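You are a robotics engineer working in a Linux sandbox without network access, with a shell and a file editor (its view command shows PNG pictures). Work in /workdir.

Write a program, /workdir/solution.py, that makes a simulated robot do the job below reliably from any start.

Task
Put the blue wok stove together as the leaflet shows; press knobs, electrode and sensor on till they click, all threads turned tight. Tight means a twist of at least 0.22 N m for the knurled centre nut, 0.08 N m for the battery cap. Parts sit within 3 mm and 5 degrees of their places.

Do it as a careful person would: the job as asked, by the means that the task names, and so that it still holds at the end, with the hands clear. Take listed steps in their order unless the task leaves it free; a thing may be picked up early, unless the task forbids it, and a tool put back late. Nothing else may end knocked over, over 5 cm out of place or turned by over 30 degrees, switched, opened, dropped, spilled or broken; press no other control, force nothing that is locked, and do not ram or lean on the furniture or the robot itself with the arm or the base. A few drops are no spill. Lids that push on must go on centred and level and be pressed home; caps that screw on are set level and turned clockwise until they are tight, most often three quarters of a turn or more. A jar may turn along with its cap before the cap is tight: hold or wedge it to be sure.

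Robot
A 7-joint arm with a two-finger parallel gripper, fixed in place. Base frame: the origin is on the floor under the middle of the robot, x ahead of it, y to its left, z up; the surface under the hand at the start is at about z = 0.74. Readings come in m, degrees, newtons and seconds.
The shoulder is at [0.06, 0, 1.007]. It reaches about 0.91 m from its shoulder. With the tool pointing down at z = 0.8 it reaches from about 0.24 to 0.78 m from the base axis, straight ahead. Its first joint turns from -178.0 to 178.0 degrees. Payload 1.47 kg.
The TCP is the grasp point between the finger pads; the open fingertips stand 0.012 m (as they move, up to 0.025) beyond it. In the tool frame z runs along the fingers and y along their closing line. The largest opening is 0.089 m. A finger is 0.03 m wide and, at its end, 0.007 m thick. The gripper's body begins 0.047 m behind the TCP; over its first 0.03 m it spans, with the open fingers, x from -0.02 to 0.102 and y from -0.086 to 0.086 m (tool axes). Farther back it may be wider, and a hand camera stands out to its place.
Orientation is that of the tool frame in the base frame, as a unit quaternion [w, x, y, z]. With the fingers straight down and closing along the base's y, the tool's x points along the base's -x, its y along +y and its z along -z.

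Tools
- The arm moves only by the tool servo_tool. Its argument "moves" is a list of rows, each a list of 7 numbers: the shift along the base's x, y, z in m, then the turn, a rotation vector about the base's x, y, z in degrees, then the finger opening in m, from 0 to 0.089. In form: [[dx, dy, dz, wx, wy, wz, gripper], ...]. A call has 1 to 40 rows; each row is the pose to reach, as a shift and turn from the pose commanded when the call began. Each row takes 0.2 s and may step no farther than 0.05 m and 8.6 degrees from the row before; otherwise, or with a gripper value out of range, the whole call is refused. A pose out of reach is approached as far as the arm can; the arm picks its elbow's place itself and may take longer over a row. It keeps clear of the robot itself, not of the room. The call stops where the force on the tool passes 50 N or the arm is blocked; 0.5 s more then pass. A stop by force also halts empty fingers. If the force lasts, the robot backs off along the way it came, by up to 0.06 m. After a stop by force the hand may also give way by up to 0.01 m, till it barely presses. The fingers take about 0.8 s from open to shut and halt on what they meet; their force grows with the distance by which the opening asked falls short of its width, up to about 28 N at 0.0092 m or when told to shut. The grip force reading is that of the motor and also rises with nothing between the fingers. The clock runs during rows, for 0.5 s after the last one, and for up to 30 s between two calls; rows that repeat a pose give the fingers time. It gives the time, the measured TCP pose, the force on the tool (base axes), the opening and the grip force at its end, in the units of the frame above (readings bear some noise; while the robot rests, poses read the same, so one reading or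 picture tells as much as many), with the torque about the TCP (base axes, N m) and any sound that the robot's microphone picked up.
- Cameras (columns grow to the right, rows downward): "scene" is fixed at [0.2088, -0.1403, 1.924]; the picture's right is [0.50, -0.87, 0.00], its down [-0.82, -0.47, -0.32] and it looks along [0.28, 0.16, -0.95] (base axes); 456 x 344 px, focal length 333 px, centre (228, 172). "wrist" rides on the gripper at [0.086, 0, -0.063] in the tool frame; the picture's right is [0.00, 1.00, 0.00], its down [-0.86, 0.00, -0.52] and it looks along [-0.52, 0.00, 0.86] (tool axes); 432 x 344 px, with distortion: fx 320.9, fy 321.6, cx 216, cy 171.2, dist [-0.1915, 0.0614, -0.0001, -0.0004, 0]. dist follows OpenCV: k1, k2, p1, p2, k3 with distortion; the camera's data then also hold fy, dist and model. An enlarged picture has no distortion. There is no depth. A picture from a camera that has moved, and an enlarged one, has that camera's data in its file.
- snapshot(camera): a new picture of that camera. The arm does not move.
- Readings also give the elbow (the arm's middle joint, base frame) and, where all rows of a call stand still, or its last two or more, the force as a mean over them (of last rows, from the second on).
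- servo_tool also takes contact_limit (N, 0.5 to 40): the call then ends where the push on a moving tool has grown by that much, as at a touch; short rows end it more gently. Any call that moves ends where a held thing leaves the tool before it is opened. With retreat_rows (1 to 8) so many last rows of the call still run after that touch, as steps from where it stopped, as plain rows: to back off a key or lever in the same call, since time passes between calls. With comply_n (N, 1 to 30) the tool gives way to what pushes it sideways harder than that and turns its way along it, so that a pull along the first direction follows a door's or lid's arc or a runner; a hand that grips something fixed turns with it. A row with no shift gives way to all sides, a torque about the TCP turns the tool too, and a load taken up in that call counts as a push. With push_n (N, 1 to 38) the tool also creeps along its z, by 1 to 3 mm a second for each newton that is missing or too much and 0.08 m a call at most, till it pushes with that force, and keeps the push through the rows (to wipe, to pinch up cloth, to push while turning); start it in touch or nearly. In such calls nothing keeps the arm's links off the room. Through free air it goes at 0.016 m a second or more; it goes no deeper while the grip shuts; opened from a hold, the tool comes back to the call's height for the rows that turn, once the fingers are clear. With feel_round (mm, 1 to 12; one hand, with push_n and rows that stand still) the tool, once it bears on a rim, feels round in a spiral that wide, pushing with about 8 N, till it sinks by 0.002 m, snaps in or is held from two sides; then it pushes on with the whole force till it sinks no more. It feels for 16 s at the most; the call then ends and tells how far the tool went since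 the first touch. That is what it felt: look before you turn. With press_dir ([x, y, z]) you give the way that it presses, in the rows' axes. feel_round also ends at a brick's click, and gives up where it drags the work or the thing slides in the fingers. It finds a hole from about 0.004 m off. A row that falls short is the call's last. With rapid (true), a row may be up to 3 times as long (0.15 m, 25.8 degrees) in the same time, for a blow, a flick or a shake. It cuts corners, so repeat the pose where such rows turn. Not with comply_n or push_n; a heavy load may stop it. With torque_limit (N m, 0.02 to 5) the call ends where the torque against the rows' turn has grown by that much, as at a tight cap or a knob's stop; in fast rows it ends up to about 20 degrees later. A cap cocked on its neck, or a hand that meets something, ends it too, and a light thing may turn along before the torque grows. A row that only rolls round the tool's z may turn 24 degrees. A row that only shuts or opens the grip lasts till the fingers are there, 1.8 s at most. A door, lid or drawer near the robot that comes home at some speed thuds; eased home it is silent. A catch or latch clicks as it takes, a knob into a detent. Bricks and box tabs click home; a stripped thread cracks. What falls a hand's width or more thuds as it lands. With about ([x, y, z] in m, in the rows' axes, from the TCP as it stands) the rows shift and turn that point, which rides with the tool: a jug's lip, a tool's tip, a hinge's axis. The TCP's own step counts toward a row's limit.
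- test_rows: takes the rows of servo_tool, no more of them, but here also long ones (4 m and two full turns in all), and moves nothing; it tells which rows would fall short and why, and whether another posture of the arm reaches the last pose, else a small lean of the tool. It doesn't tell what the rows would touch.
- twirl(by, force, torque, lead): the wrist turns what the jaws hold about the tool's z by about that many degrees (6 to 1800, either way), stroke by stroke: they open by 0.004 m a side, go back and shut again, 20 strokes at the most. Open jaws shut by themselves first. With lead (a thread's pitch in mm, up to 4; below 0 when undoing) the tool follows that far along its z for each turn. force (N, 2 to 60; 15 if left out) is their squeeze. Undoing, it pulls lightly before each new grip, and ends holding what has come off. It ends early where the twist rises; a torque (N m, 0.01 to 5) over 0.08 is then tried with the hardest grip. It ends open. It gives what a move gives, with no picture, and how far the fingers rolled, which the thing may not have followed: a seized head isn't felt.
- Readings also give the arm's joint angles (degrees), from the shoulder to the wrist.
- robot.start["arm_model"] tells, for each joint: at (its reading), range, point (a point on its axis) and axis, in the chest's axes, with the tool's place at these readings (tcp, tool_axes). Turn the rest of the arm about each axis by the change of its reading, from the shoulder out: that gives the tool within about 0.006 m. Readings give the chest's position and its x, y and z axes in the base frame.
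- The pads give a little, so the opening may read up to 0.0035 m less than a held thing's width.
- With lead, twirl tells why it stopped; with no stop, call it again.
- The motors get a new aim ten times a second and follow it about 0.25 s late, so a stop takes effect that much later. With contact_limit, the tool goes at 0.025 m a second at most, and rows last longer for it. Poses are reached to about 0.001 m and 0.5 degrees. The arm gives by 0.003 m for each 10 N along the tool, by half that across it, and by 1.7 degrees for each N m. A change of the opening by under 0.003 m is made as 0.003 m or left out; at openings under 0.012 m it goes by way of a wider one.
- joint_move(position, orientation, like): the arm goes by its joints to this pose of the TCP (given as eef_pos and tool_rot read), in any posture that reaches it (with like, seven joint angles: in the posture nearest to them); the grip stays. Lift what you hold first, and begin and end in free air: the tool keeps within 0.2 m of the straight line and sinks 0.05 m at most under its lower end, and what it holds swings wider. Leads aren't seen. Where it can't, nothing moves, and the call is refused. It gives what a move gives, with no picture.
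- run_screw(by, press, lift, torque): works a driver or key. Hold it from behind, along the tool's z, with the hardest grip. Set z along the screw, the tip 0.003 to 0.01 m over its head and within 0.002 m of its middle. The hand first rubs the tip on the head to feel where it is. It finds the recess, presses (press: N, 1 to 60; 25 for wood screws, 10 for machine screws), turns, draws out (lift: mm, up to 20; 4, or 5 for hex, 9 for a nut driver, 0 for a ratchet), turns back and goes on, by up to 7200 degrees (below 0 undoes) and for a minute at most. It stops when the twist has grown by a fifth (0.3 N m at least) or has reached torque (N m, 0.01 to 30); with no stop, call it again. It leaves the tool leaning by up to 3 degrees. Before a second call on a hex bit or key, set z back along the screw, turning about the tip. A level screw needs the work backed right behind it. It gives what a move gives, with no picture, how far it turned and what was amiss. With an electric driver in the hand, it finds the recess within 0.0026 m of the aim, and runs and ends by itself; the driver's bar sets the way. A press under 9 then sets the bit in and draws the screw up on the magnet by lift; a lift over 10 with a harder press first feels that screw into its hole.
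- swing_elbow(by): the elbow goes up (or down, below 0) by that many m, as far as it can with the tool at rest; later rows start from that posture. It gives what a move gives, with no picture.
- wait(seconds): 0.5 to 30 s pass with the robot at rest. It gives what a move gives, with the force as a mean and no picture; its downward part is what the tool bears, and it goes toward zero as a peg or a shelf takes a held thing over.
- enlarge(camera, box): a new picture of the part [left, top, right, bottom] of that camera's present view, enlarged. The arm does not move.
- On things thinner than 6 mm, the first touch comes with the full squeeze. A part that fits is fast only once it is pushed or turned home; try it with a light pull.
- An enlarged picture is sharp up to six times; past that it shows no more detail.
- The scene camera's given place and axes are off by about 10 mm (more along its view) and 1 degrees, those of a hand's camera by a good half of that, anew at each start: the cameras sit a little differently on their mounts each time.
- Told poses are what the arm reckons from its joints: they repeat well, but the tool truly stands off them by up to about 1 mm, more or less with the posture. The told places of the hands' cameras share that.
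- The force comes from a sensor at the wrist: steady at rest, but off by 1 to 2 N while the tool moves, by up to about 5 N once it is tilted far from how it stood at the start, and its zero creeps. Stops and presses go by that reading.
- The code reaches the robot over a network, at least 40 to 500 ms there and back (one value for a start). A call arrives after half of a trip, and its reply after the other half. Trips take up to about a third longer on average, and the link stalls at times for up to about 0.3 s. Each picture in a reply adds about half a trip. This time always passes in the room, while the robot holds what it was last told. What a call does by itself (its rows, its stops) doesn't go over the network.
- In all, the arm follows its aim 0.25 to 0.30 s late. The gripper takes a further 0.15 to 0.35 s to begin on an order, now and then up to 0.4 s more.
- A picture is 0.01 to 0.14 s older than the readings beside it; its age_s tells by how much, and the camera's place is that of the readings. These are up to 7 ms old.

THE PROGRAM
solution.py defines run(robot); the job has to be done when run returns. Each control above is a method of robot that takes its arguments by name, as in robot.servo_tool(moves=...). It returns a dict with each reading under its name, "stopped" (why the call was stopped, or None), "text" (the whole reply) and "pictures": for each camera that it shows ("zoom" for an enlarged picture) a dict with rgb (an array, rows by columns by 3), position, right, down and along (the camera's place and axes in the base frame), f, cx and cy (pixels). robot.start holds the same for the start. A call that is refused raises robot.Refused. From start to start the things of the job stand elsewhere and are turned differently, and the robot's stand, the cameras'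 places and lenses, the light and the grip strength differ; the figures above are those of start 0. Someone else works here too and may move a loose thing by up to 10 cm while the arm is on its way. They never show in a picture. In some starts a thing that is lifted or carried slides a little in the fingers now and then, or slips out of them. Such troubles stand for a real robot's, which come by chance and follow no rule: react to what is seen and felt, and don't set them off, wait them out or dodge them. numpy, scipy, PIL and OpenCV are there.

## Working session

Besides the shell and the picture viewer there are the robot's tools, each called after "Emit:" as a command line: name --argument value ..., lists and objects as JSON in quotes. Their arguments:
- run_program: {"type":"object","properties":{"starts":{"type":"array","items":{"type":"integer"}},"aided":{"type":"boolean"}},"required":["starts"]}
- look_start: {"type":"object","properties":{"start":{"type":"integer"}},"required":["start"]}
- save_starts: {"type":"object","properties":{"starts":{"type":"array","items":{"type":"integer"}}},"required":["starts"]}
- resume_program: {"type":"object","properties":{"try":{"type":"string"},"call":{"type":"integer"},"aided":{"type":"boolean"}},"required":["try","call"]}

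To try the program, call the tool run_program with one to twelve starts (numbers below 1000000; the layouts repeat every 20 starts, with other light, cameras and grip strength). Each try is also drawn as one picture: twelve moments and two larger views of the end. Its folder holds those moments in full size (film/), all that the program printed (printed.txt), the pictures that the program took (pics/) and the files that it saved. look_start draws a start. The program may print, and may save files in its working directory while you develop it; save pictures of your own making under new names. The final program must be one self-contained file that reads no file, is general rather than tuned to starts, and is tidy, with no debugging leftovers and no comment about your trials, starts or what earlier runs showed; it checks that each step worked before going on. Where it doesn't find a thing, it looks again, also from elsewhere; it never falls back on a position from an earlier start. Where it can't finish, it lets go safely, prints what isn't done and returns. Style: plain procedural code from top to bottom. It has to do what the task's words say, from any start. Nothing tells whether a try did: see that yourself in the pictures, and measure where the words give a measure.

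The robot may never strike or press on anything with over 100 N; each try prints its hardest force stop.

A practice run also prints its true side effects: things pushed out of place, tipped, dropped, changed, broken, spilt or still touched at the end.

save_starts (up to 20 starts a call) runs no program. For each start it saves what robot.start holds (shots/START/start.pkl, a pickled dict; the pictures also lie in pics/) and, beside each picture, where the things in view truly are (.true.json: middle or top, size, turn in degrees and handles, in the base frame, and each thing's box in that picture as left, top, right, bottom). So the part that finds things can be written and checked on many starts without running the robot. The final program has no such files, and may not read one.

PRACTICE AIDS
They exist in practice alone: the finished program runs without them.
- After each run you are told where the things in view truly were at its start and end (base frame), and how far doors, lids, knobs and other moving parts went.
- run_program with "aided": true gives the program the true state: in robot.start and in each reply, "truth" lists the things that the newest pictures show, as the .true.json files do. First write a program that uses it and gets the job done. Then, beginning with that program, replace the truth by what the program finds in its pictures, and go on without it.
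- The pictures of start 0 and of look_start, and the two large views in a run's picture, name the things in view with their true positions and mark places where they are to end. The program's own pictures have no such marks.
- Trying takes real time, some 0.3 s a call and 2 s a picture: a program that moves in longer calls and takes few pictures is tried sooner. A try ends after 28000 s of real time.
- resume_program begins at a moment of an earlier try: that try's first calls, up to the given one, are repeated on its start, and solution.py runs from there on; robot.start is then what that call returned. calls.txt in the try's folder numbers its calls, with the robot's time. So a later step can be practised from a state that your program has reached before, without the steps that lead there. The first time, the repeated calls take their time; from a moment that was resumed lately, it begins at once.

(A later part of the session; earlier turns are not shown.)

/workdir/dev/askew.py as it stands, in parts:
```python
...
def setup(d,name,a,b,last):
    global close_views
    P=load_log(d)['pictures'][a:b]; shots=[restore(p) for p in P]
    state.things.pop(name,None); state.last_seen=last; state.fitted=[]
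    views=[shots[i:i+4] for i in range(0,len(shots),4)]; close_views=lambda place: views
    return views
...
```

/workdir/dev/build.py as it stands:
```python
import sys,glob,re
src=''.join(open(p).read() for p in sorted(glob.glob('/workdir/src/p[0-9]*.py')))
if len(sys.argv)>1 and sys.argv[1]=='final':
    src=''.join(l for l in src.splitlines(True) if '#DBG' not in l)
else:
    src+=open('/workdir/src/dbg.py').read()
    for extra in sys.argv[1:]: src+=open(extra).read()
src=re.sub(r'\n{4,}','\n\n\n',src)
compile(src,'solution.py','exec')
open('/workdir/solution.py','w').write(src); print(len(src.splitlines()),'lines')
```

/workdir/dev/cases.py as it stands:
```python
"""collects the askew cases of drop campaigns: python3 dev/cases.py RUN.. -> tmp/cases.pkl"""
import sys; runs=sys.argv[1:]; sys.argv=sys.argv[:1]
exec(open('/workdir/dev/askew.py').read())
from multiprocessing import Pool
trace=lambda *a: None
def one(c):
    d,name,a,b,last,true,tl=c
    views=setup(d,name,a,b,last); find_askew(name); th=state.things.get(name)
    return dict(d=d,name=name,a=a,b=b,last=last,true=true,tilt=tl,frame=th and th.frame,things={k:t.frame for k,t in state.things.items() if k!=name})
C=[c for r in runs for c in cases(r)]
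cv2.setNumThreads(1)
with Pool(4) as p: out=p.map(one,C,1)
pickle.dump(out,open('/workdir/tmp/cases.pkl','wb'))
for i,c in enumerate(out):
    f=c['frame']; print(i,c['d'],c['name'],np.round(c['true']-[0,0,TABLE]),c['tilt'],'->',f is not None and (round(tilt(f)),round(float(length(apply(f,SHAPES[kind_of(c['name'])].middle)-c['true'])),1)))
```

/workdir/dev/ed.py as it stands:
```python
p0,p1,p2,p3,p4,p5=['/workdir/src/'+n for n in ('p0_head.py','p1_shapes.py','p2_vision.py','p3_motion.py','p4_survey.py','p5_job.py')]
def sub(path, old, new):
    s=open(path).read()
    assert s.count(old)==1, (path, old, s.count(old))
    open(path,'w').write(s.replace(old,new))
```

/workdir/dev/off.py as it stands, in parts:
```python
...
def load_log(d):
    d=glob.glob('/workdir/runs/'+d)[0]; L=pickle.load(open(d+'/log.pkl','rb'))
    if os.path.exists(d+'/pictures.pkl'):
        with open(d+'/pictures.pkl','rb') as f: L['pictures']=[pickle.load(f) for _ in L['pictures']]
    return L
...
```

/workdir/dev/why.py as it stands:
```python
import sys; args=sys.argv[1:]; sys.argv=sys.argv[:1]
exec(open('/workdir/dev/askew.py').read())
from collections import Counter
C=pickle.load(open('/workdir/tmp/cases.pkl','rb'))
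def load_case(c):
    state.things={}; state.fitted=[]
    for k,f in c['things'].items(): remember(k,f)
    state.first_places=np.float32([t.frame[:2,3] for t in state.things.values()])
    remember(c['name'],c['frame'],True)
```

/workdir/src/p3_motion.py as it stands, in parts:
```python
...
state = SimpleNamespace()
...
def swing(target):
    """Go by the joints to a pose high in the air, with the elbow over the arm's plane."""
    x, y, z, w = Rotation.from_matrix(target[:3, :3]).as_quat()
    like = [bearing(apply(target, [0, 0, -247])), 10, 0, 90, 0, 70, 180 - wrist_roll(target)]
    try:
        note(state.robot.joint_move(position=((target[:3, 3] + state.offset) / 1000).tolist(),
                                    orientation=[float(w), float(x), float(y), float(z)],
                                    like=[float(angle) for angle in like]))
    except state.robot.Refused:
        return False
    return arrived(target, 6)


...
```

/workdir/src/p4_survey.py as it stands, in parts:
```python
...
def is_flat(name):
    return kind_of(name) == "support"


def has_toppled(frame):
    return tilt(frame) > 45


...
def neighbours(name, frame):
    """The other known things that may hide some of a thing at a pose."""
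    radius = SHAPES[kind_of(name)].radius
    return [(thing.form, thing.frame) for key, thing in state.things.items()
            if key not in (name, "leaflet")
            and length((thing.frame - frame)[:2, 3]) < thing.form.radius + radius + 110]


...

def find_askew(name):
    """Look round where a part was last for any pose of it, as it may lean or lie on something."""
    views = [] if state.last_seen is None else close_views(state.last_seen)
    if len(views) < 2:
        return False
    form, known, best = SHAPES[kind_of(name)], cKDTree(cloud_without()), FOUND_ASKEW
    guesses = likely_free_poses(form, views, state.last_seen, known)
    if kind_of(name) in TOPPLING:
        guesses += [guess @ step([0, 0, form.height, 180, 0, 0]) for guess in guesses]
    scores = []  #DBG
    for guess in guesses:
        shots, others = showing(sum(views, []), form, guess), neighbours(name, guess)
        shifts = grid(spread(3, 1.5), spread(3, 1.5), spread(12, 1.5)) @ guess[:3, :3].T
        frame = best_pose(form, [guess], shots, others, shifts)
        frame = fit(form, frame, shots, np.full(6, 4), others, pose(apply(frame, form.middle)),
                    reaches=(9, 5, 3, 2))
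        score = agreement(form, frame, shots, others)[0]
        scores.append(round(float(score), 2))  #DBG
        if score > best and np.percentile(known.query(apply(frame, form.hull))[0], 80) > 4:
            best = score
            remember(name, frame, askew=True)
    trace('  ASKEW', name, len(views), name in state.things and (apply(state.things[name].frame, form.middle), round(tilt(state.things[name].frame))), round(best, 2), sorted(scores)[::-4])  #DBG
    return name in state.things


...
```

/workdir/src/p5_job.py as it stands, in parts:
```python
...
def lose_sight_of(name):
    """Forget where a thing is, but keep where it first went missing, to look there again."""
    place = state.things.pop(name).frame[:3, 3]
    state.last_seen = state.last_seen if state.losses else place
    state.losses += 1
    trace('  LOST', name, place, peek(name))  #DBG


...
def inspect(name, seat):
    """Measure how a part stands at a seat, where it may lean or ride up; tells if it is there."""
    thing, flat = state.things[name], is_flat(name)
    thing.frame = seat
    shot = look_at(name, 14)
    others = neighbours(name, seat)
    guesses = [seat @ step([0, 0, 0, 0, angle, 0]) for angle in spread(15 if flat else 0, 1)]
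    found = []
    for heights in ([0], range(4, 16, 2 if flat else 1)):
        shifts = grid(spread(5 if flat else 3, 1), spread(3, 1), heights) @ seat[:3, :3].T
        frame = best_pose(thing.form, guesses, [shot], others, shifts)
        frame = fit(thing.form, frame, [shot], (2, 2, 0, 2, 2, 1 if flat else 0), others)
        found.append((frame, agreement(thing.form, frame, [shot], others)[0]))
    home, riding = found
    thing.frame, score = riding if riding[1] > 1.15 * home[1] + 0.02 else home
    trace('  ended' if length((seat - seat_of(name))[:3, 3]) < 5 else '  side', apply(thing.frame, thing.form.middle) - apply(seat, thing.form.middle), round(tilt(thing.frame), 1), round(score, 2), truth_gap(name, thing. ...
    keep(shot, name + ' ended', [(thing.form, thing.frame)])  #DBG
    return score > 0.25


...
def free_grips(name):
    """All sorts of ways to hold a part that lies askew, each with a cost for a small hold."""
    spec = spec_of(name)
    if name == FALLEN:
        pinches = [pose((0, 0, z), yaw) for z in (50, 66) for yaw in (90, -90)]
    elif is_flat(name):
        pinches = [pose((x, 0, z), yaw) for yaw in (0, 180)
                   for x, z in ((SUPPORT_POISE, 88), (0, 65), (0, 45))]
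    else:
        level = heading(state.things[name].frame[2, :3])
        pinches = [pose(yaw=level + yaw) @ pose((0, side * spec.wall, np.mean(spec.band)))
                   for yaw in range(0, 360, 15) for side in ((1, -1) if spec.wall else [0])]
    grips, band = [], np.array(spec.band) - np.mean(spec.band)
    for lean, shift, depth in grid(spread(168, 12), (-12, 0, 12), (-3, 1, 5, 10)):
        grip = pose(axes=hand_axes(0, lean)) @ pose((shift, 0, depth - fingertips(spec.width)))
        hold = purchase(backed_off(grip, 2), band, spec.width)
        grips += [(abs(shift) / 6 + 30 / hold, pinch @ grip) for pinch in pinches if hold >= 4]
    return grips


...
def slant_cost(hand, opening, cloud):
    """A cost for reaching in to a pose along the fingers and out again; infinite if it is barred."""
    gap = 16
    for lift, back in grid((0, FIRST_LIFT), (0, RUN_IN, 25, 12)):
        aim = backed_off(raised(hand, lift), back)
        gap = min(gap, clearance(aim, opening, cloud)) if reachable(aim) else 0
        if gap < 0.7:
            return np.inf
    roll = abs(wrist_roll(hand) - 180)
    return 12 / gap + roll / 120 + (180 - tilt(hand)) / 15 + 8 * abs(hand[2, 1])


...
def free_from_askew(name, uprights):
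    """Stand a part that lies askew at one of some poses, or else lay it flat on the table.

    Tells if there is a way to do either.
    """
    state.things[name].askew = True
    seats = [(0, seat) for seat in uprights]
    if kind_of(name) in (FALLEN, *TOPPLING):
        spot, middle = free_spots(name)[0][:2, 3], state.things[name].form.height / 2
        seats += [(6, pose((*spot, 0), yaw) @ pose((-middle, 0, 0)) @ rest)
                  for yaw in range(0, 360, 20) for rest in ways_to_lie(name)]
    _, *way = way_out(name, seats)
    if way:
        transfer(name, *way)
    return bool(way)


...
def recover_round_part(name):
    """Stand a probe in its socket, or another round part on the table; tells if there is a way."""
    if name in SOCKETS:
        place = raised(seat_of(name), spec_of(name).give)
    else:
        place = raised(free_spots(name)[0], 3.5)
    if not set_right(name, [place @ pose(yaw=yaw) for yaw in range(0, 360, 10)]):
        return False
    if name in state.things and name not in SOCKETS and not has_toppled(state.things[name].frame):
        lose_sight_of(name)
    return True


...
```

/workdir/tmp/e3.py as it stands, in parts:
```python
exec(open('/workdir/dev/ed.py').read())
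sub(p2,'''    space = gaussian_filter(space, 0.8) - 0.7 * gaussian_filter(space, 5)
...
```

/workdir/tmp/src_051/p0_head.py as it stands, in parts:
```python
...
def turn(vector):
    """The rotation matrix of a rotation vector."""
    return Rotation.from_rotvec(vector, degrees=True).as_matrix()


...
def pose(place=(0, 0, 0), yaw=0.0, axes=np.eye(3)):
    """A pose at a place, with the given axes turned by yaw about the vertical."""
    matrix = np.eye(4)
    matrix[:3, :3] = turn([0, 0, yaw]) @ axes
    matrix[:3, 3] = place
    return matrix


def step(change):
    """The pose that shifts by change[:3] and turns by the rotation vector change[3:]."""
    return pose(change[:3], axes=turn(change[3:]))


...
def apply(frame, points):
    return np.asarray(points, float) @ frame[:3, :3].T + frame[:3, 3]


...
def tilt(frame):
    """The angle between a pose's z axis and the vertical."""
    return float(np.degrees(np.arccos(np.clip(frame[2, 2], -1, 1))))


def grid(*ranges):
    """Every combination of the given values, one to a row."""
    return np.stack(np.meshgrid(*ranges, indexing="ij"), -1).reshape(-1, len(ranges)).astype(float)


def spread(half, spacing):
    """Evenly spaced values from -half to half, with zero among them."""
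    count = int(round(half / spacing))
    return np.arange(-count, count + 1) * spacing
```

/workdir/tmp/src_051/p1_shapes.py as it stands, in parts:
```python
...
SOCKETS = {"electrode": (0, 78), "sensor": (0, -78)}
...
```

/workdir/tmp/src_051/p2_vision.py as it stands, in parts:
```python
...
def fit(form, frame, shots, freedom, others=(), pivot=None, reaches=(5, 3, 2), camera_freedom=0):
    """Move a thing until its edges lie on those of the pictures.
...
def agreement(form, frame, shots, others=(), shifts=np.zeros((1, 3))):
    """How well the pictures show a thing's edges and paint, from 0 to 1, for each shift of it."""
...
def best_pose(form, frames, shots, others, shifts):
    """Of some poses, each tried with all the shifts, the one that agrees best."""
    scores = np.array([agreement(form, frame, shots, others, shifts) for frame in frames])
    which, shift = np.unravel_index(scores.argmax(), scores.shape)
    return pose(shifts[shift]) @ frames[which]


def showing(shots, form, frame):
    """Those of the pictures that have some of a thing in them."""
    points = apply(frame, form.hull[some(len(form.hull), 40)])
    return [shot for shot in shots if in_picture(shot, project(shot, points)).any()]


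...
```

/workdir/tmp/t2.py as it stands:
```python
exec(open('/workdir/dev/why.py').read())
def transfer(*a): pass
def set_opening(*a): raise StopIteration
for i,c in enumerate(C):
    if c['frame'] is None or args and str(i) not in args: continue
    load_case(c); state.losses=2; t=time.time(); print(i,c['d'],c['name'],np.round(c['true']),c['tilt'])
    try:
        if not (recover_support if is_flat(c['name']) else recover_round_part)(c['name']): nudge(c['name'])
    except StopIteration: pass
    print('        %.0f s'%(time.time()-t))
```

```bash
cd /workdir && cat > tmp/t3.py <<'EOF'
exec(open('/workdir/dev/why.py').read())
def refit(k,shots,leans):
    th=state.things[k]; shots=showing(shots,th.form,th.frame); others=neighbours(k,th.frame)
    frames=[th.frame@step([0,0,0,a,b,0]) for a,b in grid(leans,leans)]
    f=best_pose(th.form,frames,shots,others,grid(*[spread(3,1)]*2,[0]))
    th.frame=fit(th.form,f,shots,(2,2,1,2,2,2),others,pose(apply(f,th.form.middle)))
    return k[-1],np.round(apply(th.frame,th.form.middle)).tolist(),round(tilt(th.frame),1),round(float(agreement(th.form,th.frame,shots,others)[0]),2)
for i in (12,16,19,9,4,24):
    c=C[i]; views=setup(c['d'],c['name'],c['a'],c['b'],c['last']); P=load_log(c['d'])['pictures'][c['a']:c['b']]
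    T={tuple(t['centre']):t for p in P for t in p['truth'] or [] if t['name']=='pan support'}.values()
    print(i,[(np.round(np.array(t['centre'])*1000).tolist(),t['tilt']) for t in T]); t0=time.time()
    shots=sum(views,[])
    print('   ',[refit(k,shots,spread(6,3)) for k in list(state.things) if is_flat(k)])
    find_askew(c['name'])
    print('   ',[refit(k,shots,spread(4,4)) for k in list(state.things) if is_flat(k)],round(time.time()-t0))
EOF
python3 tmp/t3.py | sed 's/\.0,/,/g; s/\.0\]/]/g'
```

```text
12 [([620, -330, 803], 11), ([614, -340, 804], 5), ([609, -372, 803], 0), ([604, -408, 803], 0)]
    [('2', [615, -338, 803], 5.2, 0.49), ('3', [610, -371, 803], 0.1, 0.64), ('4', [605, -406, 802], 0.1, 0.72)]
  ASKEW support 1 7 (array([ 620.62, -328.02,  802.21]), 11) 0.59 [0.59, 0.52, 0.28]
    [('2', [615, -338, 803], 5.2, 0.54), ('3', [610, -371, 803], 0.1, 0.64), ('4', [605, -406, 802], 0.2, 0.72), ('1', [621, -328, 802], 11.3, 0.59)] 17
16 [([706, -295, 803], 0), ([687, -326, 803], 0), ([657, -373, 814], 24), ([648, -391, 803], 5)]
    [('2', [647, -393, 803], 5.3, 0.52), ('3', [686, -329, 803], 0.3, 0.62), ('4', [704, -298, 803], 0.3, 0.61)]
  ASKEW support 1 7 (array([ 655.25, -376.18,  813.68]), 23) 0.64 [0.64, 0.63, 0.62]
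    [('2', [647, -393, 803], 5.2, 0.62), ('3', [686, -329, 803], 0.3, 0.62), ('4', [704, -298, 803], 0.3, 0.61), ('1', [655, -376, 814], 24.1, 0.64)] 18
19 [([665, -108, 802], 6), ([670, -118, 804], 4), ([678, -180, 803], 0), ([682, -216, 803], 0)]
    [('3', [679, -181, 803], 0.2, 0.55), ('4', [683, -216, 803], 0.2, 0.62), ('1', [666, -108, 802], 6.2, 0.57)]
  ASKEW support 2 7 (array([ 671.13, -117.56,  802.81]), 3) 0.59 [0.59, 0.58, 0.36]
    [('3', [679, -181, 803], 0.2, 0.55), ('4', [683, -216, 803], 0.2, 0.62), ('1', [666, -108, 802], 6.2, 0.63), ('2', [671, -118, 803], 3.4, 0.58)] 23
9 [([243, -626, 814], 24), ([229, -640, 803], 5), ([207, -663, 803], 0), ([181, -689, 803], 0)]
    [('2', [228, -639, 803], 5.3, 0.53), ('3', [205, -663, 803], 0.1, 0.67), ('4', [180, -688, 803], 0.3, 0.7)]
  ASKEW support 1 7 (array([ 242.17, -625.33,  813.35]), 24) 0.72 [0.72, 0.71, 0.71]
    [('2', [228, -639, 803], 5.2, 0.66), ('3', [205, -663, 803], 0.1, 0.68), ('4', [180, -688, 803], 0.3, 0.7), ('1', [242, -625, 813], 23.7, 0.71)] 28
4 [([693, -202, 803], 0), ([679, -235, 803], 0), ([658, -287, 814], 24), ([650, -305, 803], 5)]
    [('2', [680, -236, 803], 0.4, 0.66), ('3', [651, -305, 802], 5.3, 0.48), ('4', [694, -203, 802], 0.3, 0.62)]
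  ASKEW support 1 7 (array([ 659.07, -287.68,  813.44]), 24) 0.66 [0.66, 0.66, 0.65]
    [('2', [680, -236, 803], 0.4, 0.67), ('3', [651, -305, 802], 5.3, 0.6), ('4', [694, -203, 802], 0.3, 0.62), ('1', [659, -288, 813], 23.6, 0.66)] 19
24 [([639, -308, 814], 24), ([676, -324, 804], 5), ([645, -359, 803], 0), ([649, -395, 803], 0)]
    [('3', [645, -360, 804], 0.3, 0.61), ('4', [648, -396, 804], 0.2, 0.64), ('2', [675, -324, 803], 5.5, 0.47)]
  ASKEW support 1 7 (array([ 638.54, -308.57,  813.77]), 23) 0.65 [0.65, 0.63, 0.63]
    [('3', [645, -360, 804], 0.3, 0.64), ('4', [648, -396, 804], 0.2, 0.65), ('2', [675, -324, 803], 5.5, 0.59), ('1', [638, -308, 814], 23.9, 0.63)] 24
```

```bash
cd /workdir && cat > tmp/e.py <<'EOF'
exec(open('/workdir/dev/ed.py').read())
sub(p4,'''def find_askew(name):''','''def measure_leans(shots):
    """See how the supports lean in the rack, where something may have pushed them."""
    for name, thing in state.things.items():
        near = showing(shots, thing.form, thing.frame)
        if is_flat(name) and name not in state.fitted and len(near) > 2:
            others, leans = neighbours(name, thing.frame), grid(spread(6, 3), spread(6, 3), [0])
            frames = [thing.frame @ pose(axes=turn(lean)) for lean in leans]
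            frame = best_pose(thing.form, frames, near, others, grid(spread(3, 1), spread(3, 1), [0]))
            thing.frame = fit(thing.form, frame, near, (2, 2, 1, 2, 2, 2), others,
                              pose(apply(frame, thing.form.middle)))


def find_askew(name):''')
sub(p4,'''        return False
    form, known, best''','''        return False
    measure_leans(sum(views, []))
    form, known, best''')
sub(p5,'grid(spread(168, 12), (-12, 0, 12), (-3, 1, 5, 10))','grid(spread(165, 15), spread(14, 7), range(-3, 11, 3))')
sub(p5,'''    """A cost for reaching in to a pose along the fingers and out again; infinite if it is barred."""''','''    """A cost for reaching in to a pose along the fingers and out again; infinite if barred."""''')
sub(p5,'''pose((*spot, 0), yaw) @ pose((-middle, 0, 0)) @ rest)''','''pose((*spot, 3), yaw) @ pose((-middle, 0, 0)) @ rest)''')
sub(p5,'''    if name in state.things and name not in SOCKETS and not has_toppled(state.things[name].frame):
        lose_sight_of(name)
    return True
''','''    if name in state.things and (name not in SOCKETS or has_toppled(state.things[name].frame)):
        lose_sight_of(name)
    return True
''')
sub(p5,'''            thing.frame = seat
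    return has_way''','''            thing.frame = seat
        elif has_way and has_toppled(thing.frame):
            lose_sight_of(name)
    return has_way''')
sub(p4,'''            frame = best_pose(thing.form, frames, near, others, grid(spread(3, 1), spread(3, 1), [0]))
''','''            shifts = grid(spread(3, 1), spread(3, 1), [0])
            frame = best_pose(thing.form, frames, near, others, shifts)
''')
EOF
python3 tmp/e.py && python3 dev/build.py final && python3 dev/lint.py 100;  OMP_NUM_THREADS=1 python3 dev/cases.py 050 051 | grep support | cut -d' ' -f1,3- | paste -sd';' | sed 's/  */ /g'
```

```text
2341 lines
undefined set()
state never read set() never set set()
1 support 1 [ 639. -281. 25.] 69 -> (69, 1.7);2 support 1 [ 182. -567. 82.] 19 -> (19, 1.1);4 support 1 [ 658. -287. 74.] 24 -> (24, 1.4);5 support 2 [ 636. -263. 62.] 6 -> (75, 49.1);6 support 2 [ 631. -298. 30.] 87 -> (75, 75.7);9 support 1 [ 243. -626. 74.] 24 -> (24, 1.3);10 support 1 [ 583. -411. 23.] 84 -> (84, 1.7);12 support 1 [ 620. -330. 63.] 11 -> (11, 2.2);16 support 1 [ 657. -373. 74.] 24 -> (23, 3.6);19 support 2 [ 670. -118. 64.] 4 -> (3, 1.7);21 support 2 [ 617. -326. 35.] 75 -> (75, 0.9);24 support 1 [ 639. -308. 74.] 24 -> (23, 0.8);25 support 3 [ 632. -360. 42.] 70 -> (71, 0.8);26 support 2 [ 679. -318. 62.] 6 -> (6, 1.1);27 support 3 [ 707. -352. 35.] 76 -> (76, 1.0);29 support 2 [ 185. -510. 14.] 104 -> (104, 1.1);31 support 1 [ 713. -272. 56.] 106 -> (106, 0.6)
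```

```bash
cd /workdir && python3 tmp/t2.py 2>&1 | paste -sd' ' | sed -E 's/ +/ /g; s/ ([0-9]+ s) / \1\n/g; s/\.0,/,/g; s/\.0\]/]/g; s/05[01]_start//g; s/ \[ ?[-0-9. ]+\.\]//g' | cut -c1-200
```

```text
0 10 sensor 90 WAY OUT sensor 265 18.3 ([503, 56, 794], 0, 49, 45, [4, 3, 27]) Traceback (most recent call last): File "/workdir/tmp/t2.py", line 8, in <module> if not (recover_support if is_flat(c['n
```

```bash
cd /workdir && ls && ls src dev tmp | head -120 && wc -l src/*.py && cat tmp/t2.py
```

```text
dev
pics
runs
shots
solution.py
src
start0
tmp
dev:
askew.py
build.py
cases.py
drops.sh
dtrace.sh
ed.py
ends.py
kept.py
lib0.py
lint.py
m1.py
m2.py
m3.py
m4.py
m5.py
m6.py
m7.py
m8.py
margins.py
met.py
mont.py
off.py
plans.py
rec.sh
replay.py
sheet.py
strip.py
sum.py
sup.sh
tr.sh
why.py

src:
dbg.py
p0_head.py
p1_shapes.py
p2_vision.py
p3_motion.py
p4_survey.py
p5_job.py

tmp:
a.png
b.png
cal.pkl
cases.pkl
col.pkl
collect.py
drops049.txt
drops051.txt
e.py
e1.py
e2.py
e3.py
ended.pkl
exp1.py
exp10.py
exp2.py
exp3.py
exp4.py
exp5.py
exp6.py
exp7.py
exp8.py
exp9.py
ins.py
ins2.py
insR.pkl
leaf_all.png
leafchk.py
leafs.png
lying.pkl
m2.pkl
m3.pkl
o.png
o1.txt
o2.png
o2.txt
r1.py
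r2.py
r3.py
rackchk.py
rep60.py
replay_047_start191.pkl
replay_047_start192.pkl
s191.png
s192.png
scenes0.png
scenes10.png
sheet.png
solution_run030.py
solution_run036.py
solution_run040.py
solution_run047.py
src_051
src_run030
src_run036
src_run040
src_run047
st.py
st71.py
t1.py
t2.py
t3.py
t4.py
t5.py
t6.py
things0.pkl
things1.pkl
things10.pkl
things11.pkl
things12.pkl
things13.pkl
things14.pkl
things15.pkl
things16.pkl
things17.pkl
things18.pkl
things19.pkl
    58 src/dbg.py
    87 src/p0_head.py
   229 src/p1_shapes.py
   443 src/p2_vision.py
   282 src/p3_motion.py
   430 src/p4_survey.py
   925 src/p5_job.py
  2454 total
exec(open('/workdir/dev/why.py').read())
def transfer(*a): pass
def set_opening(*a): raise StopIteration
for i,c in enumerate(C):
    if c['frame'] is None or args and str(i) not in args: continue
    load_case(c); state.losses=2; t=time.time(); print(i,c['d'],c['name'],np.round(c['true']),c['tilt'])
    try:
        if not (recover_support if is_flat(c['name']) else recover_round_part)(c['name']): nudge(c['name'])
    except StopIteration: pass
    print('        %.0f s'%(time.time()-t))
```

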